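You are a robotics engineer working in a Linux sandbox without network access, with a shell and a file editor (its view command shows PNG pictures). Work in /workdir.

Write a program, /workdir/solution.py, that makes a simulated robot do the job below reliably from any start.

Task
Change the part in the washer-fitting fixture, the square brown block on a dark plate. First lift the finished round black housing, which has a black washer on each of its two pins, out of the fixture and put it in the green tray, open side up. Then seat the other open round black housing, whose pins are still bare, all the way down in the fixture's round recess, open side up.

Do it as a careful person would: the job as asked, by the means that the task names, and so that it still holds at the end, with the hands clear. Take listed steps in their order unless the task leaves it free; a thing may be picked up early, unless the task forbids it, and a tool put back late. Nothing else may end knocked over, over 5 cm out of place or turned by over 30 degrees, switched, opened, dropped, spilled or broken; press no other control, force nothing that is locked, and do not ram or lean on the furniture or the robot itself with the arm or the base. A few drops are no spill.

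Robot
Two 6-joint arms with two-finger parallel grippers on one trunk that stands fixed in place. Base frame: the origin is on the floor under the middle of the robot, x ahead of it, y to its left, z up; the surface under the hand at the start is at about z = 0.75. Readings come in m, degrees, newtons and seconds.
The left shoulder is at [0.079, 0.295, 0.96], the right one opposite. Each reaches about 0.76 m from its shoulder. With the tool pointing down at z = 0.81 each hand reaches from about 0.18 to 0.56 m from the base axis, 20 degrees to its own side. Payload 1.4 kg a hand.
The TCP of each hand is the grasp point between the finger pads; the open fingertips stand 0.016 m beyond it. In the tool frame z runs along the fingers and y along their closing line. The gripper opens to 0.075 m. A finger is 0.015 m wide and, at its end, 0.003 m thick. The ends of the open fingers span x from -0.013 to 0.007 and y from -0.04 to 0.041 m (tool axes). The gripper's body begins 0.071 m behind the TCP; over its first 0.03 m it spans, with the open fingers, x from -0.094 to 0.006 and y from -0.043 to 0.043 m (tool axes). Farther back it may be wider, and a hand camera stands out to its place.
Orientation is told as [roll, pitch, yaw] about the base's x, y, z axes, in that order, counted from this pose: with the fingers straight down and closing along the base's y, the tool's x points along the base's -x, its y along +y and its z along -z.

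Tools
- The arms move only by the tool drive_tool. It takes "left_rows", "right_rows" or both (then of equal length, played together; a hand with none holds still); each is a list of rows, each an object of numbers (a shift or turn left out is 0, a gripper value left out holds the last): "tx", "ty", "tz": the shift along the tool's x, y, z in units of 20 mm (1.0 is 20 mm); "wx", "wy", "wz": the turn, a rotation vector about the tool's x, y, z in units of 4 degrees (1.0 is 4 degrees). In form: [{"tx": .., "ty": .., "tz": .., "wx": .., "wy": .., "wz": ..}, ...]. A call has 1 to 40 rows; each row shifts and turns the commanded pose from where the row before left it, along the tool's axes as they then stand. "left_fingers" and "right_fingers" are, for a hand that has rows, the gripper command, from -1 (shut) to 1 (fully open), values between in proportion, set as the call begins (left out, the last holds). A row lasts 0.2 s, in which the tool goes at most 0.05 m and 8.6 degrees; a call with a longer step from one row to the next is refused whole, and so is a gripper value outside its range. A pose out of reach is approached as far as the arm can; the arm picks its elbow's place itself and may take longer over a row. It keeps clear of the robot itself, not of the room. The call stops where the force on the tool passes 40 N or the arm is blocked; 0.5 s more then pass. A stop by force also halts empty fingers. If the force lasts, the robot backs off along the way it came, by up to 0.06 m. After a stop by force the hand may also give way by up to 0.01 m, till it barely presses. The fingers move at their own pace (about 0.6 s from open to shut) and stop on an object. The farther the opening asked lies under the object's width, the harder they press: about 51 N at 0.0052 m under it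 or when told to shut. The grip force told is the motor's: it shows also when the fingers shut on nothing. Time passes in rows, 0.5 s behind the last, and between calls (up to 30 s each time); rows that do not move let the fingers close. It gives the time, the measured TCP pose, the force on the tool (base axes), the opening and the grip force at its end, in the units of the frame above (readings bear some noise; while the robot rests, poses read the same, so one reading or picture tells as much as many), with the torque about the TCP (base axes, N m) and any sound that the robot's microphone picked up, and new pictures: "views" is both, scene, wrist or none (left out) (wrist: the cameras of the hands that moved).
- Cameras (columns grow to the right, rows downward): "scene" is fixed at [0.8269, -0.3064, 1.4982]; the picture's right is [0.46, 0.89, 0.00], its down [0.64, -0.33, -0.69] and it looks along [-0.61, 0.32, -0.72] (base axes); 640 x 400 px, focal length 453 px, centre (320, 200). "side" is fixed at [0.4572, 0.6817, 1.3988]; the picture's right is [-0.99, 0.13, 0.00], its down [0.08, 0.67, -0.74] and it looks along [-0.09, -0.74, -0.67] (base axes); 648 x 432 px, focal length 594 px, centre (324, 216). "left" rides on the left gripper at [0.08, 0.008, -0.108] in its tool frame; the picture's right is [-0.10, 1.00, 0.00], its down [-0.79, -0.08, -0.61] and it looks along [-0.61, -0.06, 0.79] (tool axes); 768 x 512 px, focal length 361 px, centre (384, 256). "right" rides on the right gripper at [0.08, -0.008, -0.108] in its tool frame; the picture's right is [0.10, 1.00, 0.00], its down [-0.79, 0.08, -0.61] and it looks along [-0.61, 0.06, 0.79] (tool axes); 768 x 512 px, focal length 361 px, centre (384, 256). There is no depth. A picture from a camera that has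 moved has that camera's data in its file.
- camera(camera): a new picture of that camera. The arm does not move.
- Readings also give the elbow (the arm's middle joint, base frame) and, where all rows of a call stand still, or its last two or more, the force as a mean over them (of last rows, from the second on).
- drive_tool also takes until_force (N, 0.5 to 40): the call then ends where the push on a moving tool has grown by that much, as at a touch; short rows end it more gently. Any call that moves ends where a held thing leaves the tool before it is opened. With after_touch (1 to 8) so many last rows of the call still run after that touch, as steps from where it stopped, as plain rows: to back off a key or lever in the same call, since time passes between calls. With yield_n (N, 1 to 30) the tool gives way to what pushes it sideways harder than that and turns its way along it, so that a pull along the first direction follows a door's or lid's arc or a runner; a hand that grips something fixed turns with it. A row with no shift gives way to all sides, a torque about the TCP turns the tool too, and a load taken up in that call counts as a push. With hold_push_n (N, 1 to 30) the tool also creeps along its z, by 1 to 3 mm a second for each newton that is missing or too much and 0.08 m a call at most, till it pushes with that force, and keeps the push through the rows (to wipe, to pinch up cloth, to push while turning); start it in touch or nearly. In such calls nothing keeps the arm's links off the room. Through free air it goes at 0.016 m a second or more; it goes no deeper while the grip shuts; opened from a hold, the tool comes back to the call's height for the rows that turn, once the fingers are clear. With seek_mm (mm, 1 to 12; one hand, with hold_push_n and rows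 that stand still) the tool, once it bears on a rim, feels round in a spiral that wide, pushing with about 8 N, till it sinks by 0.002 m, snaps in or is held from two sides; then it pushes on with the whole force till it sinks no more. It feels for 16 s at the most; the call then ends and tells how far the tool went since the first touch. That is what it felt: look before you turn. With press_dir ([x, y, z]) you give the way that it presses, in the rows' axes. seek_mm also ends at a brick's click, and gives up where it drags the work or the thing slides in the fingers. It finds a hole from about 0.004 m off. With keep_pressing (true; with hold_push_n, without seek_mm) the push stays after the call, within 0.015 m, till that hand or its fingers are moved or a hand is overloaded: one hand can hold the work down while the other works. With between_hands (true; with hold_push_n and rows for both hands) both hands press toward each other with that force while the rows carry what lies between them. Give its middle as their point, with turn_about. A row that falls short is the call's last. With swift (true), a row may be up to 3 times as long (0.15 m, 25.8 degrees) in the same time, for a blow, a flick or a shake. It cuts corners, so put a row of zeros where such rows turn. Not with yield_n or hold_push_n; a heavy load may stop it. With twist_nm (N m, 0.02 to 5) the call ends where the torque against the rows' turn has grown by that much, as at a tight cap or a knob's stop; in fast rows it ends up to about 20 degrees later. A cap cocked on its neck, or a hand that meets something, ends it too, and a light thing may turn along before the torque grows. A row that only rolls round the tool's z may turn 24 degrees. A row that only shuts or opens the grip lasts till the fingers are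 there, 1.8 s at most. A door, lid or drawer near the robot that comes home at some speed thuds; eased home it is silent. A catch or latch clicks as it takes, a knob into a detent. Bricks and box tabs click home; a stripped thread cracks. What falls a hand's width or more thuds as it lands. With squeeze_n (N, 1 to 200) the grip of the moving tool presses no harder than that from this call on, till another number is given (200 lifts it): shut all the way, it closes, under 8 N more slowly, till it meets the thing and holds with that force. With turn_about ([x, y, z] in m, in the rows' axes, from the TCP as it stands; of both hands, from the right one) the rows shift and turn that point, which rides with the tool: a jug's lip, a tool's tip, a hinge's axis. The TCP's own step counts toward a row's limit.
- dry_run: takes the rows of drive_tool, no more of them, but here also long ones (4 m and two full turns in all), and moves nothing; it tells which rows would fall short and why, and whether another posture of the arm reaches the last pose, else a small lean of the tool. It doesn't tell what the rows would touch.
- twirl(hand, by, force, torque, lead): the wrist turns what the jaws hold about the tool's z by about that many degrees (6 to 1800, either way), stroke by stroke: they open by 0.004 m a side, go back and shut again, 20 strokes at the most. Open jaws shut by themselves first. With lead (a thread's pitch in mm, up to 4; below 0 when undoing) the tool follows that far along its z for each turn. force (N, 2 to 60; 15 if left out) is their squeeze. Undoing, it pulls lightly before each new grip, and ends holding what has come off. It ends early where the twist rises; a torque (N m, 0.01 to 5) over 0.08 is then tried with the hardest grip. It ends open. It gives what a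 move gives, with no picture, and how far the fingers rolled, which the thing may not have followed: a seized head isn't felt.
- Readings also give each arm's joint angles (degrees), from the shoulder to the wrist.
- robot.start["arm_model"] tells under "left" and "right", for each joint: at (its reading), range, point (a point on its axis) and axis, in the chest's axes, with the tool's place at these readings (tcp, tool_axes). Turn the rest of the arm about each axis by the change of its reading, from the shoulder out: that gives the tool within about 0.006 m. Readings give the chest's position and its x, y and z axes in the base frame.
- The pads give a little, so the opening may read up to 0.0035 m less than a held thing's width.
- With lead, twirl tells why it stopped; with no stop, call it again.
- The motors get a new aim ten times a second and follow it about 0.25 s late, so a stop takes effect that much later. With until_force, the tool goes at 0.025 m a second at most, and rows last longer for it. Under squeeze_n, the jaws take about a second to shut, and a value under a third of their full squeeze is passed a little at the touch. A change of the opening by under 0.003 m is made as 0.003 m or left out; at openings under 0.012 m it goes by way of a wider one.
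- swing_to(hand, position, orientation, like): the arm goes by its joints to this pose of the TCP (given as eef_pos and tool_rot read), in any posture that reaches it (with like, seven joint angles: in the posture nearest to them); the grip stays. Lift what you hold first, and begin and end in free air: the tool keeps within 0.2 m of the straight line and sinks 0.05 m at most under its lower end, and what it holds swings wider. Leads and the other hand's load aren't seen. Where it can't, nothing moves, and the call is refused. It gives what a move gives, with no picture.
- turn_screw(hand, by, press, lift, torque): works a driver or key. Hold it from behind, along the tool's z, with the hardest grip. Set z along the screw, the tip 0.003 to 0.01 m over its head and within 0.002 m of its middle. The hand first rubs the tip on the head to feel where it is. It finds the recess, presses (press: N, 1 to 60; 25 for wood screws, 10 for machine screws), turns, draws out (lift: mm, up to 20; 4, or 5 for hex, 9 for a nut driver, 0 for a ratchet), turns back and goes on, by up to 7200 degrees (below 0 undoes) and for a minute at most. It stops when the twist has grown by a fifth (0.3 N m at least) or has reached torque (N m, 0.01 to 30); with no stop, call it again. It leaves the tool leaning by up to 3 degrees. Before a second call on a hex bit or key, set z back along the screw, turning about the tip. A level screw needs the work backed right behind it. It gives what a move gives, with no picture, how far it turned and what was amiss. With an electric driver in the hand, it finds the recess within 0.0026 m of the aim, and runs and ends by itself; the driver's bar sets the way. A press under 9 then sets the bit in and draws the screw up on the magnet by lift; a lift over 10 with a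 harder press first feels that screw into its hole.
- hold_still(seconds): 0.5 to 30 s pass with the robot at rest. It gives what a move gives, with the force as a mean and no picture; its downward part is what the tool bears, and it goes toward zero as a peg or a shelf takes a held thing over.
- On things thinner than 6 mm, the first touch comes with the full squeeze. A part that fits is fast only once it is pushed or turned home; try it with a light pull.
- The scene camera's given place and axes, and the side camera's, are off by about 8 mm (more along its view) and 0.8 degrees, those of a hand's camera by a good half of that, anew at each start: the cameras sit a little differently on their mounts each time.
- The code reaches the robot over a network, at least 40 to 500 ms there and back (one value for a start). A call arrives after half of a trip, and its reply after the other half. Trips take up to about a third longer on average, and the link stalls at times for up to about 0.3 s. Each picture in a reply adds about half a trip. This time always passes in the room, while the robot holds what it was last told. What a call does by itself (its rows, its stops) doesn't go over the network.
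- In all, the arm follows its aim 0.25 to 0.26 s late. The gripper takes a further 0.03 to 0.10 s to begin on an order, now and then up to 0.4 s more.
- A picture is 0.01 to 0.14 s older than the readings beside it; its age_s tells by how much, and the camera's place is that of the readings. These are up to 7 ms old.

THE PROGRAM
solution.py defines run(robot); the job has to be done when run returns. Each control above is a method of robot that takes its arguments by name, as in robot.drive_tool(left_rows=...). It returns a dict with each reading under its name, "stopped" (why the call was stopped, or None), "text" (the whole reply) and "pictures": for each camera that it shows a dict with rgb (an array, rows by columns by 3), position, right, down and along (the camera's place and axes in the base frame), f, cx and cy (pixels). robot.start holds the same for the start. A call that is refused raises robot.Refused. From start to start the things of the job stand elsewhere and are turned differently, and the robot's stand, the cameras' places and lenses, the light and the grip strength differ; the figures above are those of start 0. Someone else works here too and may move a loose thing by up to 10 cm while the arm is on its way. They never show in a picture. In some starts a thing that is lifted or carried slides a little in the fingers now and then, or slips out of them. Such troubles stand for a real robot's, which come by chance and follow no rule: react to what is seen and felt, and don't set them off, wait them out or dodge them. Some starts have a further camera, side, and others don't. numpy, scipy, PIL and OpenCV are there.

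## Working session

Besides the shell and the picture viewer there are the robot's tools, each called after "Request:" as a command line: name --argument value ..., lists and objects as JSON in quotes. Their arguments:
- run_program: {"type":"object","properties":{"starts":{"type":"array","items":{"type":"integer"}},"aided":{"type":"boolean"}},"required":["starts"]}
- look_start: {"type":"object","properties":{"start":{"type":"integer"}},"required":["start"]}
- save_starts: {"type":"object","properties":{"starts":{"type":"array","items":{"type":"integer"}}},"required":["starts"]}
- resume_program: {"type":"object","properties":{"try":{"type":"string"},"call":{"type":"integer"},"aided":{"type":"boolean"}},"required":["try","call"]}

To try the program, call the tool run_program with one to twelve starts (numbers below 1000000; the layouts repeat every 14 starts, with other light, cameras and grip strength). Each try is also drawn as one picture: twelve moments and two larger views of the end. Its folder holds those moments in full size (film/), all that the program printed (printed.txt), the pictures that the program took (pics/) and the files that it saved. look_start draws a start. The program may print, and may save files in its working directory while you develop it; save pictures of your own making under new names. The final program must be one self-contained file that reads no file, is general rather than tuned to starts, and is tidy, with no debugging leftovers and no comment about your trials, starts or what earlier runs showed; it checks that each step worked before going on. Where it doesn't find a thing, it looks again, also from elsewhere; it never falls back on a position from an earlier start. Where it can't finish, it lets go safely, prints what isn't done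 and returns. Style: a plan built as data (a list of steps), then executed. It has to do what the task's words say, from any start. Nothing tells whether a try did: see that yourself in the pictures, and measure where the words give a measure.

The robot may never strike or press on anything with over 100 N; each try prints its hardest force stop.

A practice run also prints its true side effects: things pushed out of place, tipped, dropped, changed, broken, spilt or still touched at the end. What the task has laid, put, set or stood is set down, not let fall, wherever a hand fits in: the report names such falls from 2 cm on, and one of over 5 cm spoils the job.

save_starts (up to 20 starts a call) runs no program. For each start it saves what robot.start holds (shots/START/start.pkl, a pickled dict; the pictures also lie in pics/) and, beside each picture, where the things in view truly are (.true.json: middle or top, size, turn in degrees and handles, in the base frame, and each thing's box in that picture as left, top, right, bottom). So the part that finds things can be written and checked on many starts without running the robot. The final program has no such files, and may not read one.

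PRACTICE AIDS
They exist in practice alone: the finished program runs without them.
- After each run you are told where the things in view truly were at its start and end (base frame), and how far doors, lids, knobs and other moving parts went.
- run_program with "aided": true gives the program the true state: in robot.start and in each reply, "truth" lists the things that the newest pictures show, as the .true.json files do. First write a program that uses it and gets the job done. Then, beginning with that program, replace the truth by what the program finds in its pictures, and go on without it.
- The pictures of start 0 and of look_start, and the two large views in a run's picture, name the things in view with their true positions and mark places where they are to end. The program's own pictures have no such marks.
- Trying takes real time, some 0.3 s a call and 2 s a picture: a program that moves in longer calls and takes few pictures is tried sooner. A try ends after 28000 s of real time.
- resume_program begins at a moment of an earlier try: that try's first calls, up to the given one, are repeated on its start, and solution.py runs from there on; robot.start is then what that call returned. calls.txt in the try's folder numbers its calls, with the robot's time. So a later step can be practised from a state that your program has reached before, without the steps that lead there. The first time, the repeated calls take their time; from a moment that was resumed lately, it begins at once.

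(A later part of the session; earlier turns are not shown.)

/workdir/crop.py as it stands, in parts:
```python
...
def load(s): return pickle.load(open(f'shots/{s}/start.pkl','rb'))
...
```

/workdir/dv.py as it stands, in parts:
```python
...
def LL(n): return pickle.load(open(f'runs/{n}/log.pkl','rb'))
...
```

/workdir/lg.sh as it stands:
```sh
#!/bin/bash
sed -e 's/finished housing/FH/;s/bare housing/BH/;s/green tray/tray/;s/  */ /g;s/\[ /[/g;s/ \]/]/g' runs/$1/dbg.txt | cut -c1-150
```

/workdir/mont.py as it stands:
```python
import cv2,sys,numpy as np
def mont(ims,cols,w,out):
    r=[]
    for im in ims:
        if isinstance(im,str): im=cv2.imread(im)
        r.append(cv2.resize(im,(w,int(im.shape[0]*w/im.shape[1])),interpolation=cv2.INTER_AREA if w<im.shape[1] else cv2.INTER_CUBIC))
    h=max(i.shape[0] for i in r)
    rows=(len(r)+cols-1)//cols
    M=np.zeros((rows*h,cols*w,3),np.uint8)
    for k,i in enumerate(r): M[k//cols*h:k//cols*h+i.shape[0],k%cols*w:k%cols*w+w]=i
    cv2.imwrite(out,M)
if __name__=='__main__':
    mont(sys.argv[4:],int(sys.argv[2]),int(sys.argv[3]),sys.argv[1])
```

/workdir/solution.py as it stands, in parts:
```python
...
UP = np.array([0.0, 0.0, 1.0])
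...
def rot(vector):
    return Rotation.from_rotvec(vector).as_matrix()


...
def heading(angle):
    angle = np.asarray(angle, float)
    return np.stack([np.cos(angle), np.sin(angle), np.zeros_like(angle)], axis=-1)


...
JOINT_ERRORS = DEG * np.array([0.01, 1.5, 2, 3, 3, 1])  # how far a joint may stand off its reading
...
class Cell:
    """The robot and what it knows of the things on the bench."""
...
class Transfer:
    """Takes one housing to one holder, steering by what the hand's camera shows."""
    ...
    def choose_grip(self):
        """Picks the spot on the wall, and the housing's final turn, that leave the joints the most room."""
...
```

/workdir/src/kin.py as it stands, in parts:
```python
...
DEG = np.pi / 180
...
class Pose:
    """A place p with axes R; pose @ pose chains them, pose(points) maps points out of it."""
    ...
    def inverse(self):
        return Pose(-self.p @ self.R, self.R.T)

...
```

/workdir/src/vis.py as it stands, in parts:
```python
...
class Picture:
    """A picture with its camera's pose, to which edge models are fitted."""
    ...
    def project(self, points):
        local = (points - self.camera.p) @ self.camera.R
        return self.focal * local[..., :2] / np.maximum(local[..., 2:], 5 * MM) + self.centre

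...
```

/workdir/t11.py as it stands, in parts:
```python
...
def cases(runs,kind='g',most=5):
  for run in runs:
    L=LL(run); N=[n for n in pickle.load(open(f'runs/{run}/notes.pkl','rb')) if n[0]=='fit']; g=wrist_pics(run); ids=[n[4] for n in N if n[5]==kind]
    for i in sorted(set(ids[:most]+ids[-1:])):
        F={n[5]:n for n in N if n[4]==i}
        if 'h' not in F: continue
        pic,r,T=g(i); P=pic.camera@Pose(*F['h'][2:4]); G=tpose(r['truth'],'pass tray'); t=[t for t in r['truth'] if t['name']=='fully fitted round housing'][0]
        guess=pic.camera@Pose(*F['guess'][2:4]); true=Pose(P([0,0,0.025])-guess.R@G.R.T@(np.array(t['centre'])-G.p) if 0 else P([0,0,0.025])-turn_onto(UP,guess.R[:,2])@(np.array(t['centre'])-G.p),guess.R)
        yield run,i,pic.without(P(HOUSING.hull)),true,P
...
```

```bash
cd /workdir && ./lg.sh 011_start10 | head -150
```

```text
-- find
find FH 0.71 [453.2 85.3 775.] tilt 1.0
fixture under it 0.97 [455.2 84.4 750.8] yaw 0.9
-- find
find tray 0.91 [329.9 -260.8 750.] tilt 1.5
-- find
find BH 0.73 [440.3 100.9 750.] tilt 1.2
find BH 0.73 [440.2 100.9 750.] tilt 1.3
find BH 0.73 [440.5 100.5 750.] tilt 0.7
find BH 0.73 [440.2 101. 750.] tilt 1.4
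find BH 0.73 [440.2 101. 750.] tilt 1.4
find BH 0.73 [440.3 100.9 750.] tilt 1.1
find BH 0.73 [440. 101.3 750.] tilt 1.7
find BH 0.73 [440.2 101.1 750.] tilt 1.4
find BH 0.73 [440. 101.3 750.] tilt 1.7
find BH 0.72 [324.7 307.6 750.] tilt 0.5
-- measure_holder
 #4 l t 13.8 [277.2 338.5 970.4] [0.2, -10.4, 10.0] F [4.4, -1.2, 3.4] w 0.075 0.1 
 #5 r t 16.4 [296.4 -265.1 897.1] [-0.1, -9.8, 8.2] F [5.2, 3.0, 0.8] w 0.075 0.1 
calibrate 0.88 [-7.4 0.2 5.9] [0.1 -0. 0.2]
see tray 0.74 [29.5 -5.3 0.4] tilt 3.4 REL [93.9 352.2 3.2] 2.6 TRUE 119 340 low 25 tilt 0
 learn [0.2 -1. -8.5] chi 1.3 [0. 0. 0. 0.9 3.3 -0.1] [0.2 0. -0.1]
 #7 r t 21.2 [397.4 46.7 896.2] [3.3, -21.0, 44.3] F [-5.5, -5.5, -0.5] w 0.075 0.2 
calibrate 0.89 [-7.4 0.1 6.1] [0. 0. -0.]
see FH 0.84 [20.2 -16.9 7.7] z 32.7 tilt 2.6 r 74.0 z 115.3 phi -65 lean -2.2 pitch -18.6 TRUE 119 340 low 25 tilt 0
 learn [3.8 -6.5 1.2] chi 18.0 [-0. 1. -0.7 1.5 2.3 1.2] [0.4 -2.4 0.7]
-- choose_grip
GRIP r 58.0 z 34.0 phi -50 lean 24.0 pitch -12.0 room 23 twist 100
-- reach
 #9 r t 26.3 [405.5 37.3 876.1] [26.3, -10.0, -54.0] F [6.0, 6.2, -0.5] w 0.0212 0.1 
see FH 0.77 [1.5 2.6 3.2] z 29.0 tilt 1.3 r 72.2 z 91.8 phi -54 lean 23.2 pitch -12.4 TRUE 119 340 low 25 tilt 0
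 learn [2. -3.1 -0.8] chi 5.1 [-0. 1.1 -0.5 2. 1.9 0.8] [0.5 -1.4 -0.]
 #11 r t 28.5 [406.7 40.4 846.7] [26.8, -9.7, -54.1] F [0.9, -0.3, 1.7] w 0.0212 0.1 
see FH 0.83 [-1.7 0.5 -1.7] z 24.2 tilt 0.5 r 69.0 z 63.7 phi -55 lean 23.9 pitch -12.1 TRUE 119 340 low 25 tilt 0
 #13 r t 30.6 [420.2 45.4 821.3] [27.5, -9.6, -54.4] F [-4.0, -3.0, 1.7] w 0.0212 0.0 
 #14 r t 31.4 [420. 45.3 820.8] [27.5, -9.4, -53.9] F [-3.1, -2.2, 3.5] w 0.021 0.1 
 #15 r t 32.2 [419.8 45.2 820.7] [27.4, -9.2, -54.1] F [-0.7, -0.4, 3.7] w 0.0212 0.3 
see FH 0.83 [2.3 -1.7 -1.4] z 22.8 tilt 0.7 r 56.8 z 38.7 phi -53 lean 24.4 pitch -11.4 TRUE 120 341 low 25 tilt 0
 #17 r t 33.5 [420. 45.2 820.3] [27.5, -9.2, -54.3] F [0.2, 0.9, 7.0] w 0.021 0.1 
 #18 r t 34.3 [420. 45.2 819.9] [27.4, -9.1, -54.6] F [-2.3, -1.3, 7.0] w 0.0212 0.1 
 #19 r t 35.1 [419.9 45.2 819.8] [27.4, -9.2, -54.5] F [-4.3, -3.7, 6.9] w 0.0212 0.1 
see FH 0.84 [0.3 -0.2 -0.9] z 21.9 tilt 0.8 r 56.9 z 38.7 phi -53 lean 24.4 pitch -11.3 TRUE 120 341 low 25 tilt 0
 #21 r t 36.6 [420. 45.1 819.6] [27.4, -9.2, -54.5] F [-4.3, -3.6, 8.1] w 0.0212 0.0 
 #22 r t 37.4 [420.2 44.9 819.8] [27.4, -9.3, -54.5] F [-5.5, -2.0, 6.6] w 0.0212 0.0 
 #23 r t 38.2 [420.3 44.8 819.7] [27.4, -9.3, -54.5] F [-4.6, -2.1, 7.9] w 0.0212 0.0 
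see FH 0.85 [0.4 -0.5 -0.1] z 21.8 tilt 0.8 r 56.9 z 38.7 phi -53 lean 24.4 pitch -11.3 TRUE 120 341 low 25 tilt 0
TROUBLE the fingers don't get astride the wall of the FH
 #25 r t 39.7 [420.3 45.4 821.4] [27.6, -9.1, -54.4] F [-1.3, 0.5, 1.4] w 0.0212 0.0 
 #26 r t 41.1 [420.9 46.6 822.2] [27.9, -9.1, -54.4] F [-0.6, 0.7, 1.1] w 0.0172 0.1 
 #27 r t 42.9 [404.1 42.1 851.7] [27.7, -8.9, -54.2] F [4.7, 2.6, -1.7] w 0.0172 0.1 
 #28 r t 44.1 [403.5 41.3 887.5] [27.4, -9.0, -54.3] F [0.7, 0.3, -2.6] w 0.0172 0.0 
 #29 r t 48.1 [414.9 32.9 898.8] [1.7, -21.8, 43.4] F [3.4, 2.5, -0.9] w 0.0745 0.0 
calibrate 0.92 [-7.3 0.1 6.1] [0. 0.1 0.]
see FH 0.82 [0.8 -3.6 -2.4] z 24.5 tilt 0.7 r 69.0 z 116.9 phi -48 lean -0.8 pitch -19.2 TRUE 120 341 low 25 tilt 0
-- choose_grip
GRIP r 58.0 z 34.0 phi -50 lean 24.0 pitch -12.0 room 23 twist 100
-- reach
 #31 r t 53.0 [406.3 38.3 878.] [26.2, -9.6, -54.2] F [5.6, 4.8, -0.2] w 0.0212 0.0 
see FH 0.79 [-0.1 2.7 1.3] z 25.8 tilt 0.6 r 72.1 z 93.8 phi -54 lean 23.2 pitch -11.9 TRUE 120 341 low 25 tilt 0
 #33 r t 55.1 [406.8 42.5 845.7] [26.9, -9.9, -54.5] F [0.3, -0.6, 2.1] w 0.0212 0.0 
see FH 0.82 [-1.1 0.3 -1.7] z 24.0 tilt 0.7 r 69.1 z 63.2 phi -56 lean 23.8 pitch -12.1 TRUE 120 341 low 25 tilt 0
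 #35 r t 57.3 [420. 46.2 821.6] [27.7, -9.7, -54.4] F [-6.9, -6.3, 1.8] w 0.0212 0.1 
 #36 r t 58.1 [420.1 46. 821.1] [27.4, -9.3, -54.0] F [-7.5, -5.7, 4.0] w 0.0212 0.1 
 #37 r t 58.9 [419.8 46.4 821.1] [27.3, -9.4, -54.0] F [0.1, 0.0, 6.2] w 0.0212 0.1 
see FH 0.84 [1.5 -2.1 -1.] z 23.0 tilt 0.9 r 56.7 z 39.1 phi -54 lean 24.1 pitch -11.3 TRUE 120 342 low 25 tilt 0
 #39 r t 60.4 [420. 46.5 820.5] [27.4, -9.4, -54.3] F [-0.8, 1.2, 9.2] w 0.0212 0.1 
 #40 r t 61.2 [420.1 45.7 819.8] [27.4, -9.3, -54.5] F [-3.4, -2.5, 10.1] w 0.0212 0.1 
 #41 r t 62.0 [420. 45.7 819.7] [27.7, -9.2, -54.6] F [-1.6, -1.0, 10.9] w 0.0212 0.1 
see FH 0.84 [0.4 -0.9 -1.2] z 21.8 tilt 0.9 r 56.7 z 38.9 phi -54 lean 24.6 pitch -11.2 TRUE 120 342 low 25 tilt 0
 #43 r t 63.3 [419.9 45.5 819.7] [27.8, -9.2, -54.7] F [-4.5, -2.8, 8.2] w 0.0212 0.1 
 #44 r t 64.1 [420.8 44.9 820.4] [27.6, -9.4, -54.9] F [-6.0, -2.4, 5.7] w 0.0212 0.3 
 #45 r t 64.9 [420.9 44.9 820.1] [27.6, -9.4, -54.8] F [-5.9, -3.3, 6.6] w 0.0212 0.1 
see FH 0.84 [0.4 -0.2 0.4] z 22.2 tilt 0.9 r 56.7 z 38.8 phi -53 lean 24.5 pitch -11.4 TRUE 120 342 low 25 tilt 0
TROUBLE the fingers don't get astride the wall of the FH
 #47 r t 66.5 [419.9 46.6 821.9] [27.6, -9.3, -54.7] F [-0.5, -0.2, -0.2] w 0.0212 0.0 
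 #48 r t 67.9 [420.8 47.1 822.7] [28.0, -9.2, -54.8] F [0.5, 1.2, -0.2] w 0.0172 0.1 
 #49 r t 69.7 [402.9 42.6 851.7] [27.4, -9.1, -54.4] F [6.2, 5.1, -1.5] w 0.0172 0.2 
 #50 r t 70.9 [401.7 41.8 889.2] [27.3, -9.2, -54.6] F [0.5, -0.4, -3.1] w 0.0172 0.0 
 #51 r t 75.0 [416.5 34.8 900.3] [1.7, -22.2, 43.4] F [0.8, 0.4, -0.3] w 0.075 0.0 
calibrate 0.94 [-7.4 0.1 6.2] [0. 0.1 0.]
see FH 0.81 [0.3 -3.8 -3.4] z 24.1 tilt 0.7 r 66.4 z 118.8 phi -49 lean -0.8 pitch -19.5 TRUE 120 341 low 25 tilt 0
-- choose_grip
GRIP r 58.0 z 34.0 phi -50 lean 24.0 pitch -12.0 room 23 twist 100
-- reach
 #53 r t 80.0 [406.4 38.5 877.4] [26.5, -10.0, -54.5] F [6.3, 5.9, -0.3] w 0.0208 0.0 
see FH 0.77 [0. 2.8 1.8] z 25.9 tilt 0.6 r 72.1 z 93.2 phi -54 lean 23.4 pitch -12.3 TRUE 120 341 low 25 tilt 0
 #55 r t 82.2 [407.2 41.4 845.9] [26.8, -9.7, -54.8] F [-0.9, 0.3, 2.5] w 0.0208 0.1 
see FH 0.82 [-1.3 0.5 -1.6] z 24.3 tilt 0.7 r 69.6 z 63.1 phi -55 lean 23.7 pitch -12.0 TRUE 120 341 low 25 tilt 0
 #57 r t 84.3 [420.5 46.8 821.6] [27.6, -9.5, -54.8] F [-4.7, -3.2, 1.7] w 0.0208 0.0 
 #58 r t 85.1 [420.7 46.5 821.2] [27.6, -9.6, -54.6] F [-2.5, -1.5, 3.3] w 0.0208 0.1 
 #59 r t 85.9 [420.8 46.3 820.8] [27.6, -9.6, -54.7] F [-4.3, -3.0, 4.2] w 0.0208 0.1 
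see FH 0.84 [1.5 -2.5 -1.7] z 22.6 tilt 0.8 r 55.9 z 39.1 phi -53 lean 24.5 pitch -11.7 TRUE 120 342 low 25 tilt 0
 #61 r t 87.3 [421.2 46.1 820.5] [27.8, -9.5, -54.9] F [-0.7, 1.5, 8.3] w 0.0206 0.0 
 #62 r t 88.1 [420.7 46. 819.9] [27.6, -9.1, -55.3] F [-6.6, -5.2, 7.5] w 0.0208 0.3 
 #63 r t 88.9 [420.8 45.8 820.] [27.6, -9.2, -55.1] F [-5.9, -4.2, 7.0] w 0.0208 0.0 
see FH 0.84 [-0.1 -0.6 -0.7] z 22.0 tilt 0.8 r 55.8 z 38.9 phi -53 lean 24.6 pitch -11.2 TRUE 121 342 low 25 tilt 0
 #65 r t 90.2 [420.9 45.7 820.] [27.6, -9.2, -55.1] F [-3.7, -1.7, 6.9] w 0.0208 0.0 
 #66 r t 91.1 [420.9 45.8 819.9] [27.6, -9.1, -55.4] F [-3.1, -1.5, 7.9] w 0.0208 0.1 
 #67 r t 91.8 [420.9 45.7 819.7] [27.6, -9.1, -55.3] F [-4.1, -2.4, 8.0] w 0.0208 0.0 
see FH 0.84 [0.2 -0. -0.3] z 21.7 tilt 0.9 r 55.9 z 38.9 phi -54 lean 24.5 pitch -11.1 TRUE 121 341 low 25 tilt 0
TROUBLE the fingers don't get astride the wall of the FH
 #69 r t 93.4 [420.1 47.2 822.3] [27.7, -9.0, -55.1] F [-3.3, -2.1, 0.1] w 0.0208 0.2 
 #70 r t 94.8 [421.5 48. 822.9] [28.1, -8.9, -55.2] F [1.1, 0.8, 0.6] w 0.0168 0.1 
 #71 r t 96.6 [404.6 45.9 853.2] [27.6, -8.8, -54.9] F [3.1, 2.0, -1.1] w 0.0168 0.1 
 #72 r t 97.8 [404.3 46.2 891.5] [28.0, -8.8, -55.1] F [0.7, 0.0, -1.7] w 0.0168 0.0 
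 #73 r t 101.8 [415.7 35.1 900.5] [1.7, -22.0, 43.2] F [-2.1, -2.9, -2.2] w 0.075 0.0 
calibrate 0.94 [-7.3 0.1 6.] [0.1 0.1 0.]
see FH 0.81 [-0.3 -3.7 -2.8] z 24.4 tilt 0.7 r 67.3 z 118.6 phi -49 lean -0.7 pitch -19.5 TRUE 121 342 low 25 tilt 0
-- choose_grip
GRIP r 58.0 z 34.0 phi -50 lean 24.0 pitch -12.0 room 23 twist 100
-- reach
 #75 r t 106.8 [406.3 39.6 878.] [26.2, -9.6, -54.4] F [4.2, 2.9, 0.3] w 0.0214 0.1 
see FH 0.77 [0.7 2.8 1.5] z 25.8 tilt 0.7 r 72.1 z 93.9 phi -54 lean 23.1 pitch -11.9 TRUE 121 342 low 25 tilt 0
 #77 r t 109.1 [407. 41.9 843.9] [27.2, -9.7, -55.4] F [0.7, -0.2, 2.1] w 0.0214 0.0 
see FH 0.83 [-1.7 0. -1.6] z 24.3 tilt 0.8 r 69.6 z 61.0 phi -55 lean 24.2 pitch -11.9 TRUE 121 342 low 25 tilt 0
 #79 r t 111.3 [418.3 45.5 818.8] [26.7, -9.9, -55.2] F [-5.6, -3.9, 2.2] w 0.0214 0.1 
 #80 r t 112.1 [420. 45.6 817.6] [26.9, -10.1, -54.8] F [-1.7, -0.7, 2.5] w 0.0214 0.1 
see FH 0.85 [0.8 -1.3 -0.7] z 23.6 tilt 0.8 r 57.4 z 35.2 phi -50 lean 23.7 pitch -12.2 TRUE 120 342 low 25 tilt 0
-- take
 #82 r t 114.4 [419.7 44.7 816.2] [26.7, -9.9, -54.8] F [-3.6, -1.7, 2.9] w 0.0036 60.7 
-- lift
 #83 r t 116.2 [415.7 40.3 845.5] [24.9, -10.0, -54.5] F [-0.6, 0.9, -3.4] w 0.0036 60.0 
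 #84 r t 117.2 [418.9 43.3 855.] [26.3, -9.9, -54.7] F [-3.1, -1.9, -3.1] w 0.0036 60.3 
see FH 0.83 [2.9 -0.7 -1.3] z 60.1 tilt 1.8 r 59.4 z 36.0 phi -50 lean 23.4 pitch -10.8 TRUE 120 341 low 58 tilt 1
-- carry
 #86 r t 123.8 [374.4 -340.7 849.3] [23.8, -12.6, 7.8] F [-2.5, 2.6, 0.6] w 0.0034 59.8 
-- lower
see FH 0.84 [0.4 0.3 -1.2] z 57.8 tilt 1.1 r 59.9 z 36.8 phi -50 lean 23.8 pitch -10.9 TRUE 17 -7 low 63 tilt 0
see tray 0.77 [-16.4 7.2 -4.] tilt 0.4 REL [15.6 -7.1 61.8] 0.7 TRUE 17 -7 low 63 tilt 0
 #88 r t 126.3 [358.5 -335.8 829.6] [24.1, -13.0, 7.9] F [3.6, -1.5, -1.8] w 0.0034 60.4 
see FH 0.84 [0.1 0.5 -0.3] z 38.2 tilt 0.5 r 60.3 z 37.2 phi -50 lean 23.6 pitch -10.8 TRUE 0 -1 low 43 tilt 0
see tray 0.89 [0.8 0.4 -3.3] tilt 0.4 REL [-1. -1.6 41.5] 0.3 TRUE 0 -1 low 43 tilt 0
 #90 r t 129.9 [357.6 -334.4 801.9] [24.3, -13.2, 7.8] F [0.8, 0.2, 0.5] w 0.0034 59.5 
see FH 0.82 [-0. -0.5 0.2] z 10.8 tilt 0.6 r 60.0 z 36.7 phi -50 lean 24.0 pitch -10.7 TRUE 0 -1 low 16 tilt 1
see tray 0.83 [-1.6 0.5 -3.8] tilt 0.9 REL [-0.3 -1. 14.5] 0.5 TRUE 0 -1 low 16 tilt 1
 #92 r t 132.4 [358.9 -334. 789.5] [23.8, -12.8, 8.1] F [-0.9, -0.2, 2.0] w 0.0034 60.1 
see FH 0.83 [-0.2 -0.2 0.3] z -1.9 tilt 1.1 r 59.8 z 36.5 phi -50 lean 23.9 pitch -10.9 TRUE 1 -1 low 4 tilt 0
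see tray 0.79 [-0.2 1.1 -4.2] tilt 1.0 REL [0.4 -2.1 2.3] 0.4 TRUE 1 -1 low 4 tilt 0
-- let_go
 #94 r t 134.3 [358.4 -334.2 789.9] [23.8, -12.7, 8.0] F [0.2, -1.1, -1.6] w 0.0034 60.2 
 #95 r t 135.9 [358.4 -334.3 789.9] [23.8, -12.7, 8.0] F [1.8, -1.0, -1.0] w 0.0174 0.1 
 #96 r t 137.7 [354.6 -346.7 823.2] [23.8, -12.6, 7.9] F [-0.1, 0.6, -1.9] w 0.0174 0.1 
 #97 r t 139.3 [353.3 -346.7 883.9] [23.8, -12.6, 7.9] F [0.3, -0.6, -1.8] w 0.0174 0.1 
 #98 r t 140.8 [310.1 -274.4 899.6] [2.0, -12.6, 5.4] F [4.0, -0.1, 1.2] w 0.075 0.1 
calibrate 0.94 [-7.5 0.1 6.1] [0.1 0.1 0.1]
see FH 0.74 [3.2 -0.6 6.2] z 4.3 tilt 1.5 r 40.6 z 142.4 phi -144 lean 1.4 pitch -11.0 TRUE 1 -1 low 4 tilt 0
see tray 0.75 [1.9 1.1 -0.8] tilt 1.3 REL [-2. -1.2 4.8] 0.3 TRUE 1 -1 low 4 tilt 0
-- measure_holder
 #100 r t 143.4 [282.4 -331.8 974.9] [1.5, -12.4, -8.8] F [-0.4, 0.9, -3.0] w 0.075 0.0 
 #101 l t 147.1 [422.9 99.6 894.4] [-0.5, -9.9, -28.5] F [-8.3, 5.7, -1.7] w 0.075 0.0 
```

```bash
cd /workdir && cat dv.py | head -60; ls runs/011_start10/pics | head -50; ./lg.sh 011_start9 | grep -n -A40 'BH' | grep -v '^--$' | sed -n '1,10p' >/dev/null; ./lg.sh 011_start9 | awk '/measure_holder/{c++} c>=2' | head -70
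```

```text
import pickle,time,json
exec(open('src/kin.py').read()); exec(open('src/vis.py').read())
from mont import mont
np.set_printoptions(precision=1,suppress=True,linewidth=200)
def LL(n): return pickle.load(open(f'runs/{n}/log.pkl','rb'))
def tool(r,h): return Pose(r[h+'_eef_pos'],Rotation.from_euler('xyz',r[h+'_tool_rot'],degrees=True).as_matrix()@FINGERS_DOWN)
def tpose(T,name):
    for t in T:
        if t['name']==name and ('centre' in t or name=='brown nest'):
            if name=='brown nest': return Pose([*t['top'][:2],0.75],rot(UP*t['yaw']*DEG))
            return Pose([*t['centre'][:2],t['foot_top_z'][0]],rot(UP*t['yaw']*DEG))
def draw(pic,items,size=500,pad=15,txt=''):
    pts=[pic.project(p(m(pic.eye(p))[:,:3])) for m,p in items]; a=np.vstack(pts)
    lo=np.clip(a.min(0)-pad,-20,800); w=min(np.max(a.max(0)+pad-lo),800); k=size/w
    im=cv2.warpAffine(pic.rgb[...,::-1].copy(),np.array([[k,0,-k*lo[0]],[0,k,-k*lo[1]]]),(size,size),flags=cv2.INTER_CUBIC)
    im=(255*(np.clip(im,0,255)/255)**0.55).astype(np.uint8)
    for q,c in zip(pts,[(0,0,255),(0,255,0),(255,0,0),(0,255,255)]):
        for u in (q-lo)*k: cv2.circle(im,(int(u[0]*8),int(u[1]*8)),9,c,-1,cv2.LINE_AA,3)
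    cv2.putText(im,txt,(4,16),0,0.55,(255,0,255),2)
    return im
def wrist_pics(run):
    L=LL(run); M={}; out={}
    for h in ('left','right'):
        best=[]
        for tag,r in L:
            if h not in r.get('pictures',{}) or h+'_eef_pos' not in r or r[h+'_grip_width']<0.074 or len(best)>3: continue
            pic=Picture(r['pictures'][h]); E=np.vstack([polyline(o,2.5*MM) for o in finger_outlines(r[h+'_grip_width'])])
            s,P=pic.fit(lambda e:E,tool(r,h),doubt(5,5,.5,.5)); best.append((s,P.inverse()@pic.camera))
        M[h]=max(best,key=lambda b:b[0])[1]
    def get(i,h=None):
        r=L[i][1]; h=h or [k for k in r['pictures'] if k in M][0]; pic=Picture(r['pictures'][h]); T=pic.camera@M[h].inverse()
        pic=pic.without(T(PALM),*[T(o) for o in finger_outlines(r[h+'_grip_width'])])
        return pic,r,T
    return get
def rect(pic,P,z,half=0.11,n=660):
    g=(np.arange(n)-n/2+.5)*2*half/n; X,Y=np.meshgrid(g,-g)
    uv=pic.project(P(np.stack([X,Y,X*0+z],-1))).astype(np.float32)
    im=(255*(np.clip(cv2.remap(pic.rgb[...,::-1].copy(),uv,None,cv2.INTER_CUBIC),0,255)/255)**0.6).astype(np.uint8)
    for k in range(30,n,60): im[k,::4]=(255,0,0); im[::4,k]=(255,0,0)
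    return im
000_left.json
000_left.png
000_right.json
000_right.png
000_scene.json
000_scene.png
000_side.json
000_side.png
001_scene.json
001_scene.png
002_scene.json
002_scene.png
003_scene.json
003_scene.png
007_right.json
007_right.png
010_right.json
010_right.png
013_right.json
013_right.png
015_right.json
015_right.png
020_right.json
020_right.png
024_right.json
024_right.png
029_right.json
029_right.png
037_right.json
037_right.png
039_right.json
039_right.png
042_right.json
042_right.png
046_right.json
046_right.png
051_right.json
051_right.png
055_right.json
055_right.png
063_right.json
063_right.png
066_right.json
066_right.png
068_right.json
068_right.png
073_right.json
073_right.png
077_right.json
077_right.png
-- measure_holder
 #33 r t 59.3 [285.5 -336.5 972.7] [0.9, -13.1, -9.3] F [2.9, 0.6, 3.2] w 0.075 0.0 
 #34 l t 63.8 [507.4 56.1 895.5] [-0.1, -19.9, -28.4] F [-9.9, 6.2, -2.0] w 0.075 0.0 
calibrate 0.80 [-4.8 1. 4.8] [-0.1 -0.1 -0.2]
see fixture 0.99 [6.6 -10. 8.1] tilt 2.5 REL [-142.4 253.2 1.2] 3.2 TRUE -133 242 low 0 tilt 0
 learn [4. -5.9 1.9] chi 0.5 [0. 0.1 0.5 1.8 -0.5 0.] [0.1 -0.1 0.]
 #36 l t 67.8 [410.4 272.1 897.9] [0.6, -12.7, -5.1] F [4.8, -0.1, 1.4] w 0.075 0.2 
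calibrate 0.88 [-4.8 1. 4.5] [-0.1 -0.1 -0.2]
see BH 0.80 [-8.1 -2.9 -0.7] z -0.7 tilt 1.4 r 27.9 z 145.6 phi -86 lean 1.3 pitch -10.3 TRUE -133 242 low 0 tilt 0
 learn [-0.4 -0.4 -3.5] chi 4.9 [-0. 0.2 0.3 2. -1.4 -0.4] [-0.1 -0.2 -1.4]
-- choose_grip
GRIP r 58.0 z 34.0 phi -121 lean 24.0 pitch -4.0 room 16 twist 40
-- reach
 #38 l t 71.2 [394.2 324.6 846.8] [-23.1, -6.6, 36.0] F [5.0, 1.7, -1.1] w 0.0215 0.1 
see BH 0.81 [1.7 0.8 -1.1] z -1.3 tilt 1.4 r 72.6 z 96.2 phi -116 lean 24.2 pitch -5.7 TRUE -133 242 low 0 tilt 0
 learn [-0.7 3.5 0.1] chi 4.4 [-0. 0.2 0.2 1.5 -1.8 -1.4] [-0. 1.2 -0.1]
 #40 l t 73.8 [397.3 324.7 810.5] [-22.8, -5.0, 35.5] F [-3.5, -1.8, 2.0] w 0.0215 0.1 
 #41 l t 74.7 [402.2 326.2 812.] [-22.8, -5.3, 35.3] F [-2.5, -1.7, 0.8] w 0.0215 0.0 
 #42 l t 75.6 [399.4 325.7 811.8] [-22.8, -5.0, 35.4] F [6.4, 1.4, -2.3] w 0.0215 0.0 
see BH 0.83 [0.9 -0.1 -0.] z -0.0 tilt 0.5 r 70.9 z 61.6 phi -119 lean 24.0 pitch -3.9 TRUE -133 242 low 0 tilt 0
 #44 l t 77.9 [406.4 315.8 786.1] [-23.1, -5.0, 35.4] F [-3.0, 1.2, 4.1] w 0.0215 0.2 
 #45 l t 78.8 [407.9 315.1 785.7] [-23.2, -4.8, 35.4] F [-4.7, 1.3, 5.1] w 0.0215 0.1 
see BH 0.80 [0.5 -4.3 -2.3] z -2.4 tilt 0.6 r 61.6 z 37.9 phi -122 lean 24.4 pitch -3.8 TRUE -131 240 low 0 tilt 0
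 #47 l t 80.3 [410.9 311. 785.4] [-23.5, -5.1, 35.5] F [-4.3, 0.9, 7.7] w 0.0215 0.5 
 #48 l t 81.2 [411.2 311.1 785.] [-23.4, -4.9, 35.4] F [-3.9, -0.3, 7.9] w 0.0216 0.2 
 #49 l t 82.1 [411.3 310.5 784.6] [-23.4, -5.0, 35.2] F [-3.0, 2.0, 8.6] w 0.0216 0.9 
see BH 0.81 [3.1 -4.6 -1.] z -3.4 tilt 0.5 r 61.6 z 37.7 phi -121 lean 24.5 pitch -3.9 TRUE -128 235 low 0 tilt 0
 #51 l t 83.8 [417.4 305.2 784.7] [-23.8, -5.4, 34.9] F [-5.7, 1.2, 8.8] w 0.0216 0.7 
 #52 l t 84.7 [417.1 306.5 784.7] [-23.8, -5.4, 35.0] F [-2.7, 0.3, 8.4] w 0.0216 0.9 
 #53 l t 85.5 [417. 306. 784.3] [-24.3, -5.4, 35.0] F [1.2, 2.5, 8.6] w 0.0216 1.8 
see BH 0.82 [5.2 -4.8 -0.1] z -3.5 tilt 0.5 r 61.8 z 37.4 phi -121 lean 25.4 pitch -4.4 TRUE -123 229 low 0 tilt 0
TROUBLE the fingers don't get astride the wall of the BH
 #55 l t 87.2 [417.7 304.8 786.3] [-24.8, -5.3, 35.1] F [0.3, 1.1, 1.1] w 0.0215 0.7 
 #56 l t 88.7 [418.1 304.8 786.5] [-25.0, -5.3, 35.1] F [0.0, 0.6, -0.2] w 0.0175 0.0 
 #57 l t 90.6 [407.3 316.8 816.2] [-24.5, -4.9, 35.4] F [0.2, -1.4, -2.3] w 0.0175 0.1 
 #58 l t 92.3 [406.5 316.7 881.2] [-24.6, -5.4, 35.1] F [-0.1, -0.9, -3.1] w 0.0175 0.0 
 #59 l t 94.6 [415.4 257.7 897.7] [1.6, -12.3, -5.8] F [7.6, -0.9, 0.4] w 0.075 0.0 
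calibrate 0.84 [-4.9 1. 4.7] [-0.1 -0.1 -0.2]
see BH 0.81 [0.7 -5.6 -0.4] z 0.9 tilt 0.9 r 33.4 z 145.1 phi -81 lean 0.4 pitch -9.7 TRUE -122 229 low 0 tilt 0
-- choose_grip
GRIP r 58.0 z 34.0 phi -121 lean 24.0 pitch -4.0 room 19 twist 40
-- reach
 #61 l t 97.8 [408.8 309.3 846.7] [-23.3, -6.4, 34.7] F [3.6, 0.4, -0.1] w 0.0209 0.1 
see BH 0.81 [0.6 3. -0.9] z -0.0 tilt 0.4 r 69.0 z 96.1 phi -116 lean 24.3 pitch -5.4 TRUE -122 229 low 0 tilt 0
 #63 l t 100.3 [407.7 311.8 808.5] [-22.7, -4.4, 34.4] F [-1.0, -1.6, 1.3] w 0.0209 0.1 
 #64 l t 101.2 [411.7 312.6 811.2] [-23.0, -5.1, 34.4] F [0.1, -0.5, -2.0] w 0.0209 0.1 
see BH 0.82 [0.2 0.2 -0.6] z -0.6 tilt 0.5 r 69.9 z 61.5 phi -119 lean 24.1 pitch -4.0 TRUE -122 229 low 0 tilt 0
 #66 l t 103.6 [419.6 303.7 786.4] [-23.3, -5.3, 34.2] F [-3.7, 0.3, 3.1] w 0.0209 0.0 
 #67 l t 104.4 [420.6 302.8 785.9] [-23.6, -5.1, 34.3] F [-4.0, 0.1, 5.0] w 0.0209 0.2 
 #68 l t 105.3 [420.7 302.6 785.6] [-23.4, -4.9, 34.7] F [-4.7, 1.0, 5.7] w 0.021 0.0 
see BH 0.82 [1.1 -4. -1.9] z -2.5 tilt 0.5 r 60.9 z 37.8 phi -122 lean 24.4 pitch -3.8 TRUE -121 228 low 0 tilt 0
 #70 l t 106.9 [423.7 298.7 785.3] [-23.6, -5.4, 34.5] F [-6.1, 1.1, 7.7] w 0.021 0.8 
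 #71 l t 107.7 [423.8 298.5 785.1] [-23.7, -5.3, 34.4] F [-3.4, 2.0, 8.4] w 0.021 0.6 
 #72 l t 108.6 [423.9 298.2 785.] [-23.8, -5.3, 34.4] F [0.1, 2.3, 9.0] w 0.021 0.4 
see BH 0.81 [2.6 -4.7 -0.5] z -3.0 tilt 0.6 r 61.0 z 37.6 phi -122 lean 24.8 pitch -4.4 TRUE -118 223 low 0 tilt 0
 #74 l t 110.2 [427.1 292.9 784.9] [-23.5, -4.9, 33.5] F [-8.3, 1.1, 7.6] w 0.021 0.5 
 #75 l t 111.0 [427.4 294.2 785.] [-23.5, -5.0, 33.4] F [-0.3, 1.3, 7.5] w 0.0211 0.8 
 #76 l t 111.9 [426.9 293.7 784.2] [-24.8, -4.7, 34.1] F [-3.1, -0.2, 8.4] w 0.0211 1.8 
see BH 0.82 [2.5 -4.9 -0.3] z -3.3 tilt 0.6 r 61.3 z 37.1 phi -122 lean 25.9 pitch -3.7 TRUE -115 217 low 0 tilt 0
TROUBLE the fingers don't get astride the wall of the BH
 #78 l t 113.8 [427.6 293. 786.1] [-25.3, -4.6, 34.1] F [-0.5, -0.2, 1.1] w 0.0209 0.3 
 #79 l t 115.3 [427.9 292.5 786.4] [-25.4, -4.6, 34.2] F [1.2, 1.7, 0.9] w 0.0169 0.2 
 #80 l t 117.2 [417.1 304.6 816.2] [-24.9, -4.1, 34.5] F [0.1, -0.6, -3.7] w 0.0169 0.1 
 #81 l t 118.9 [417.3 304.5 881.4] [-25.0, -4.2, 34.5] F [1.0, -1.2, -1.7] w 0.0169 0.0 
 #82 l t 121.4 [422.5 245.8 896.1] [1.3, -11.8, -7.3] F [4.3, -0.6, 0.1] w 0.0747 0.0 
calibrate 0.89 [-4.9 1. 4.8] [-0.1 -0.1 -0.1]
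see BH 0.80 [-1.6 -4.5 -0.8] z 0.9 tilt 0.8 r 33.0 z 143.5 phi -80 lean 0.6 pitch -9.2 TRUE -115 217 low 0 tilt 0
-- choose_grip
GRIP r 58.0 z 34.0 phi -50 lean 24.0 pitch 6.0 room 9 twist -30
-- reach
```

```bash
cd /workdir && cat > t20.py <<'E'
from dv import *
import sys
def crop(run,i,size=640,half=130):
    L=LL(run); P=L[i][1]['pictures']; im=list(P.values())[0]['rgb'][...,::-1]
    c=im[256-half:256+half,384-half:384+half]
    c=cv2.resize(c,(size,size),interpolation=cv2.INTER_CUBIC)
    return (255*(c/255.)**0.5).astype(np.uint8)
ims=[crop('011_start10',16),crop('011_start10',81),crop('011_start9',46),crop('011_start9',43)]
mont(ims,2,640,'v/a.png')
E
python3 t20.py
```

```text
(no output)
```

View /workdir/v/a.png

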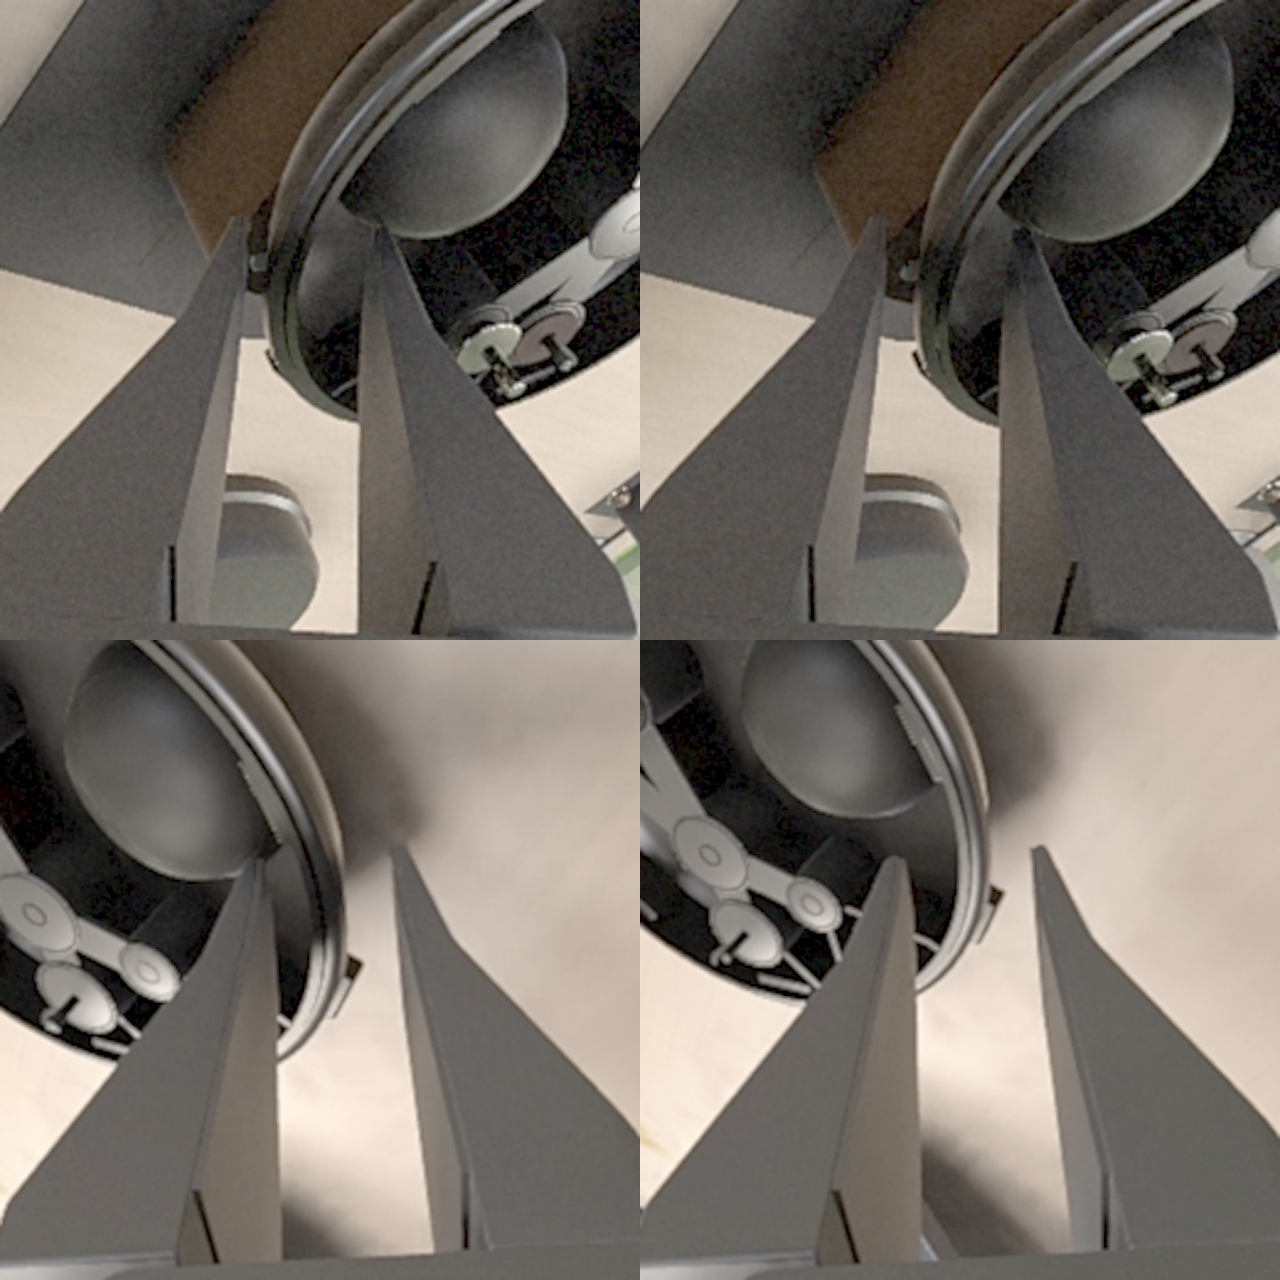

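```bash
cd /workdir && cat > t21.py <<'E'
from dv import *
import glob
C=[]
for d in sorted(glob.glob('runs/011_start*')):
    run=d[5:]; N=pickle.load(open(d+'/notes.pkl','rb'))
    for n in N:
        if n[0]=='fit' and n[5]=='h' and n[6]>0.78:
            P=Pose(n[2],n[3]); e=P.inverse().p
            C.append((run,n[4],n[1],P,e))
pickle.dump([(a,b,c,P.p,P.R) for a,b,c,P,e in C],open('hviews.pkl','wb'))
sel=[];seen=set()
for c in C:
    e=c[4]; key=(int(np.arctan2(e[1],e[0])/DEG//45),int(np.hypot(*e[:2])>0.07))
    if key not in seen: seen.add(key); sel.append(c); print(c[:3],e*1000)
ims=[]
for run,i,h,P,e in sorted(sel,key=lambda c:np.hypot(*c[4][:2])/c[4][2])[:4]:
    pic=Picture(LL(run)[i][1]['pictures'][h],Pose())
    n=660;half=0.072
    g=(np.arange(n)-n/2+.5)*2*half/n; X,Y=np.meshgrid(g,-g)
    uv=pic.project(P(np.stack([X,Y,X*0+0.028],-1))).astype(np.float32)
    im=(255*(np.clip(cv2.remap(pic.rgb[...,::-1].copy(),uv,None,cv2.INTER_CUBIC),0,255)/255)**0.5).astype(np.uint8)
    for a in range(-180,180,10):
        u=lambda r:(int(n/2+r*np.cos(a*DEG)*n/2/half/1000),int(n/2-r*np.sin(a*DEG)*n/2/half/1000))
        cv2.line(im,u(66),u(70 if a%30 else 75),(0,0,255),1)
    cv2.putText(im,str((e*1000).round()),(4,16),0,0.55,(255,0,255),2)
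    ims.append(im)
mont(ims,2,660,'v/a.png')
E
python3 t21.py
```

```text
('011_start0', 8, 'right') [ 112.8 -133.4  194.7]
('011_start0', 37, 'left') [-95.8  57.9 249.9]
('011_start0', 39, 'left') [-140.1  -19.6  188.1]
('011_start10', 12, 'right') [ -15.9 -159.2  146.6]
('011_start10', 104, 'left') [ 89.2  52.6 252.2]
('011_start10', 106, 'left') [200.7 -21.2 190.1]
('011_start3', 37, 'left') [ 34.8 124.3 240.9]
```

View /workdir/v/a.png

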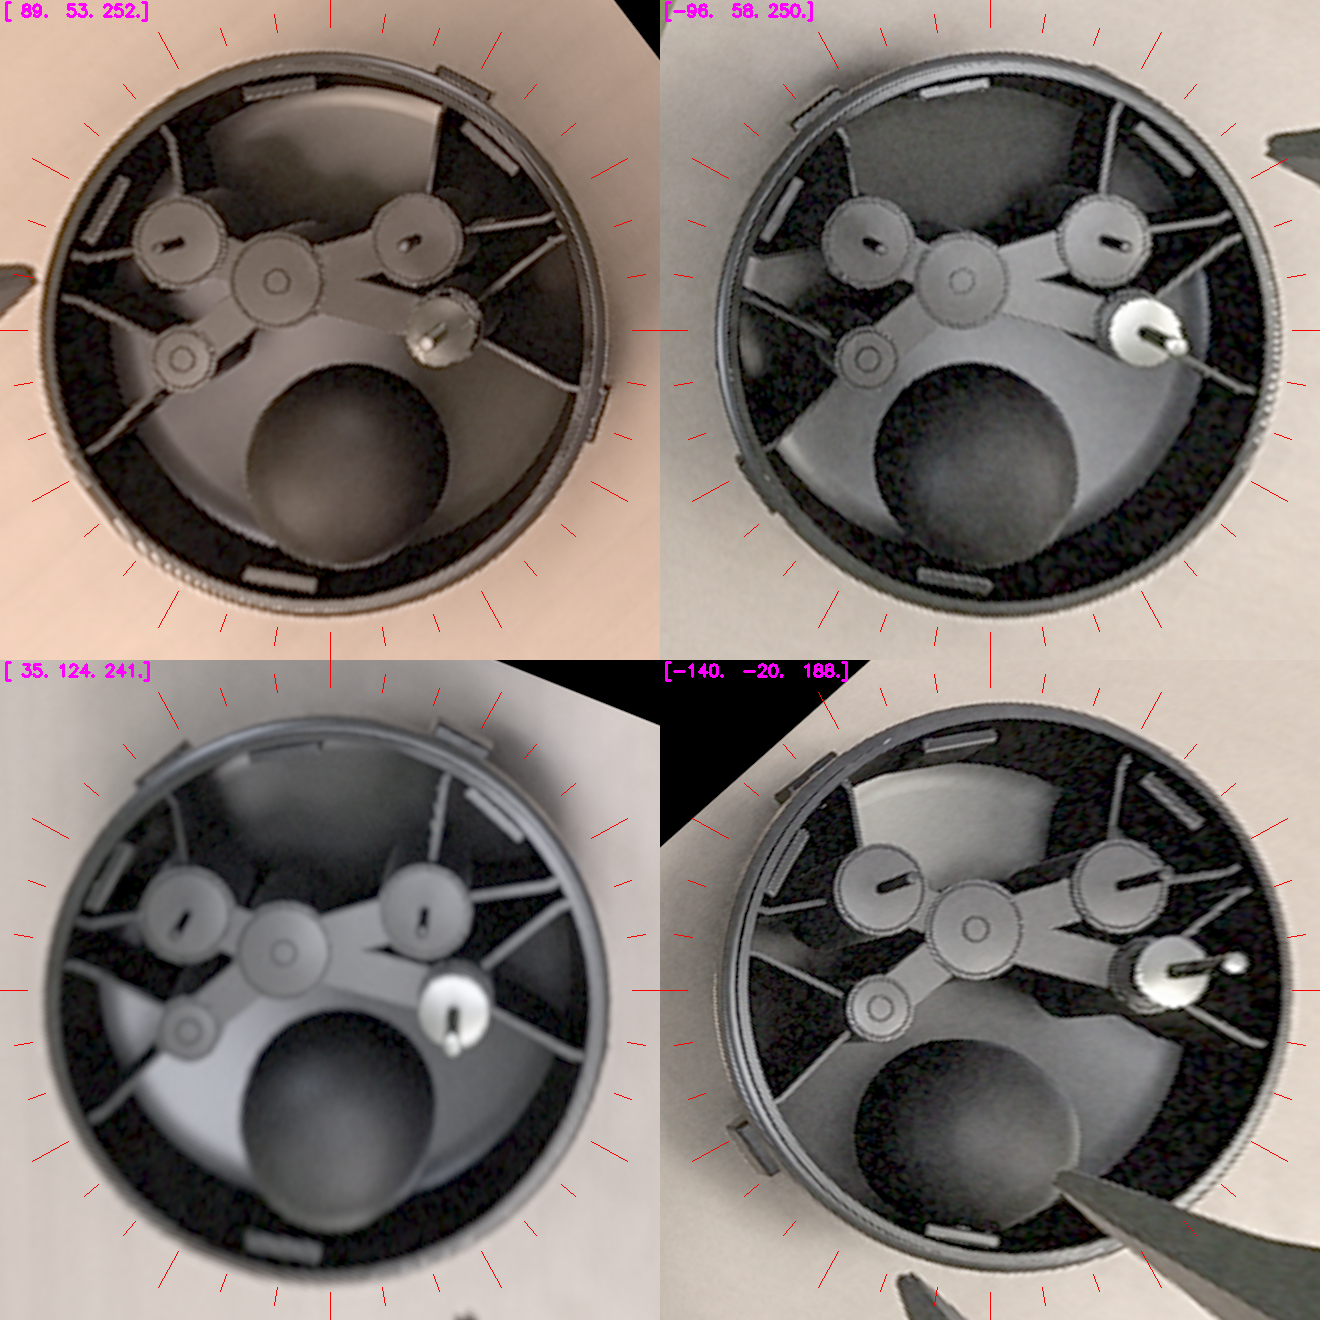

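```bash
cd /workdir && cat > t22.py <<'E'
import pickle,sys
src=open('solution.py').read()
exec(src)
def dbg(*a): R.append(a)
class Rb: start=pickle.load(open('shots/0/start.pkl','rb'))
cell=Cell(Rb); tr=Transfer(cell,cell.bare,cell.fixture); tr.arm=cell.arms[0]
for spots in ({-40:0,94:0},{-40:0,94:0,83:4,105:4},{-40:0,94:0,83:4,105:4,-129.5:40}):
    WALL_SPOTS=spots; rng=np.random.default_rng(1); out=[]
    for k in range(500):
        R=[]
        p=np.r_[rng.uniform(.32,.44),rng.uniform(.18,.34),.75]+heading(rng.uniform(0,7))*rng.uniform(0.03,.1)
        cell.bare.pose=Pose(p,rot(UP*rng.uniform(0,2*np.pi))); cell.fixture.pose=Pose([rng.choice([.47,.52,.57]),rng.choice([-.03,.02,.07]),.75])
        tr.arm.errors=rng.normal(size=6)*JOINT_ERRORS*0.7
        try: tr.choose_grip()
        except Trouble: pass
        room=float(R[0][2].split()[1]); out.append((room,np.linalg.norm((p-tr.arm.chain.point[0])[:2]),R[0][1],R[0][2]))
    r=np.array([o[0] for o in out]); print(spots,'<0',(r<0).mean(),'<3',(r<3).mean(),'<6',(r<6).mean(),np.median(r))
    for o in sorted(out)[:6]: print('   ',o)
E
time python3 t22.py
```

```text
{-40: 0, 94: 0} <0 0.0 <3 0.006 <6 0.036 18.0
    (1.0, np.float64(0.34633579350003096), 'r 58.0 z 34.0 phi 99 lean 24.0 pitch 6.0', 'room 1 twist 10')
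    (2.0, np.float64(0.28768505393015836), 'r 58.0 z 34.0 phi 89 lean 24.0 pitch -20.0', 'room 2 twist -100')
    (2.0, np.float64(0.32847534182501026), 'r 58.0 z 34.0 phi 99 lean 24.0 pitch 6.0', 'room 2 twist 20')
    (4.0, np.float64(0.26207799734722675), 'r 58.0 z 34.0 phi 89 lean 24.0 pitch -12.0', 'room 4 twist -110')
    (4.0, np.float64(0.3057927090780226), 'r 58.0 z 34.0 phi 89 lean 24.0 pitch -20.0', 'room 4 twist -110')
    (4.0, np.float64(0.3196908601165759), 'r 58.0 z 34.0 phi 99 lean 24.0 pitch 6.0', 'room 4 twist 30')
{-40: 0, 94: 0, 83: 4, 105: 4} <0 0.0 <3 0.0 <6 0.006 19.0
    (5.0, np.float64(0.2670842706977909), 'r 58.0 z 34.0 phi -45 lean 24.0 pitch -12.0', 'room 5 twist -110')
    (5.0, np.float64(0.2999669110296586), 'r 58.0 z 34.0 phi -35 lean 24.0 pitch -20.0', 'room 5 twist 70')
    (5.0, np.float64(0.3359192280286109), 'r 58.0 z 34.0 phi -35 lean 24.0 pitch -28.0', 'room 5 twist 60')
    (6.0, np.float64(0.2736117277945433), 'r 58.0 z 34.0 phi -45 lean 24.0 pitch -12.0', 'room 6 twist -100')
    (6.0, np.float64(0.2802000106371304), 'r 58.0 z 34.0 phi -35 lean 24.0 pitch -20.0', 'room 6 twist 90')
    (6.0, np.float64(0.28768505393015836), 'r 58.0 z 34.0 phi 78 lean 24.0 pitch -20.0', 'room 6 twist -90')
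{-40: 0, 94: 0, 83: 4, 105: 4, -129.5: 40} <0 0.0 <3 0.0 <6 0.006 19.0
    (5.0, np.float64(0.2670842706977909), 'r 58.0 z 34.0 phi -45 lean 24.0 pitch -12.0', 'room 5 twist -110')
    (5.0, np.float64(0.2999669110296586), 'r 58.0 z 34.0 phi -35 lean 24.0 pitch -20.0', 'room 5 twist 70')
    (5.0, np.float64(0.3359192280286109), 'r 58.0 z 34.0 phi -35 lean 24.0 pitch -28.0', 'room 5 twist 60')
    (6.0, np.float64(0.2736117277945433), 'r 58.0 z 34.0 phi -45 lean 24.0 pitch -12.0', 'room 6 twist -100')
    (6.0, np.float64(0.2802000106371304), 'r 58.0 z 34.0 phi -35 lean 24.0 pitch -20.0', 'room 6 twist 90')
    (6.0, np.float64(0.28768505393015836), 'r 58.0 z 34.0 phi 78 lean 24.0 pitch -20.0', 'room 6 twist -90')
real	1m8.238s
user	1m8.359s
sys	0m0.052s
```

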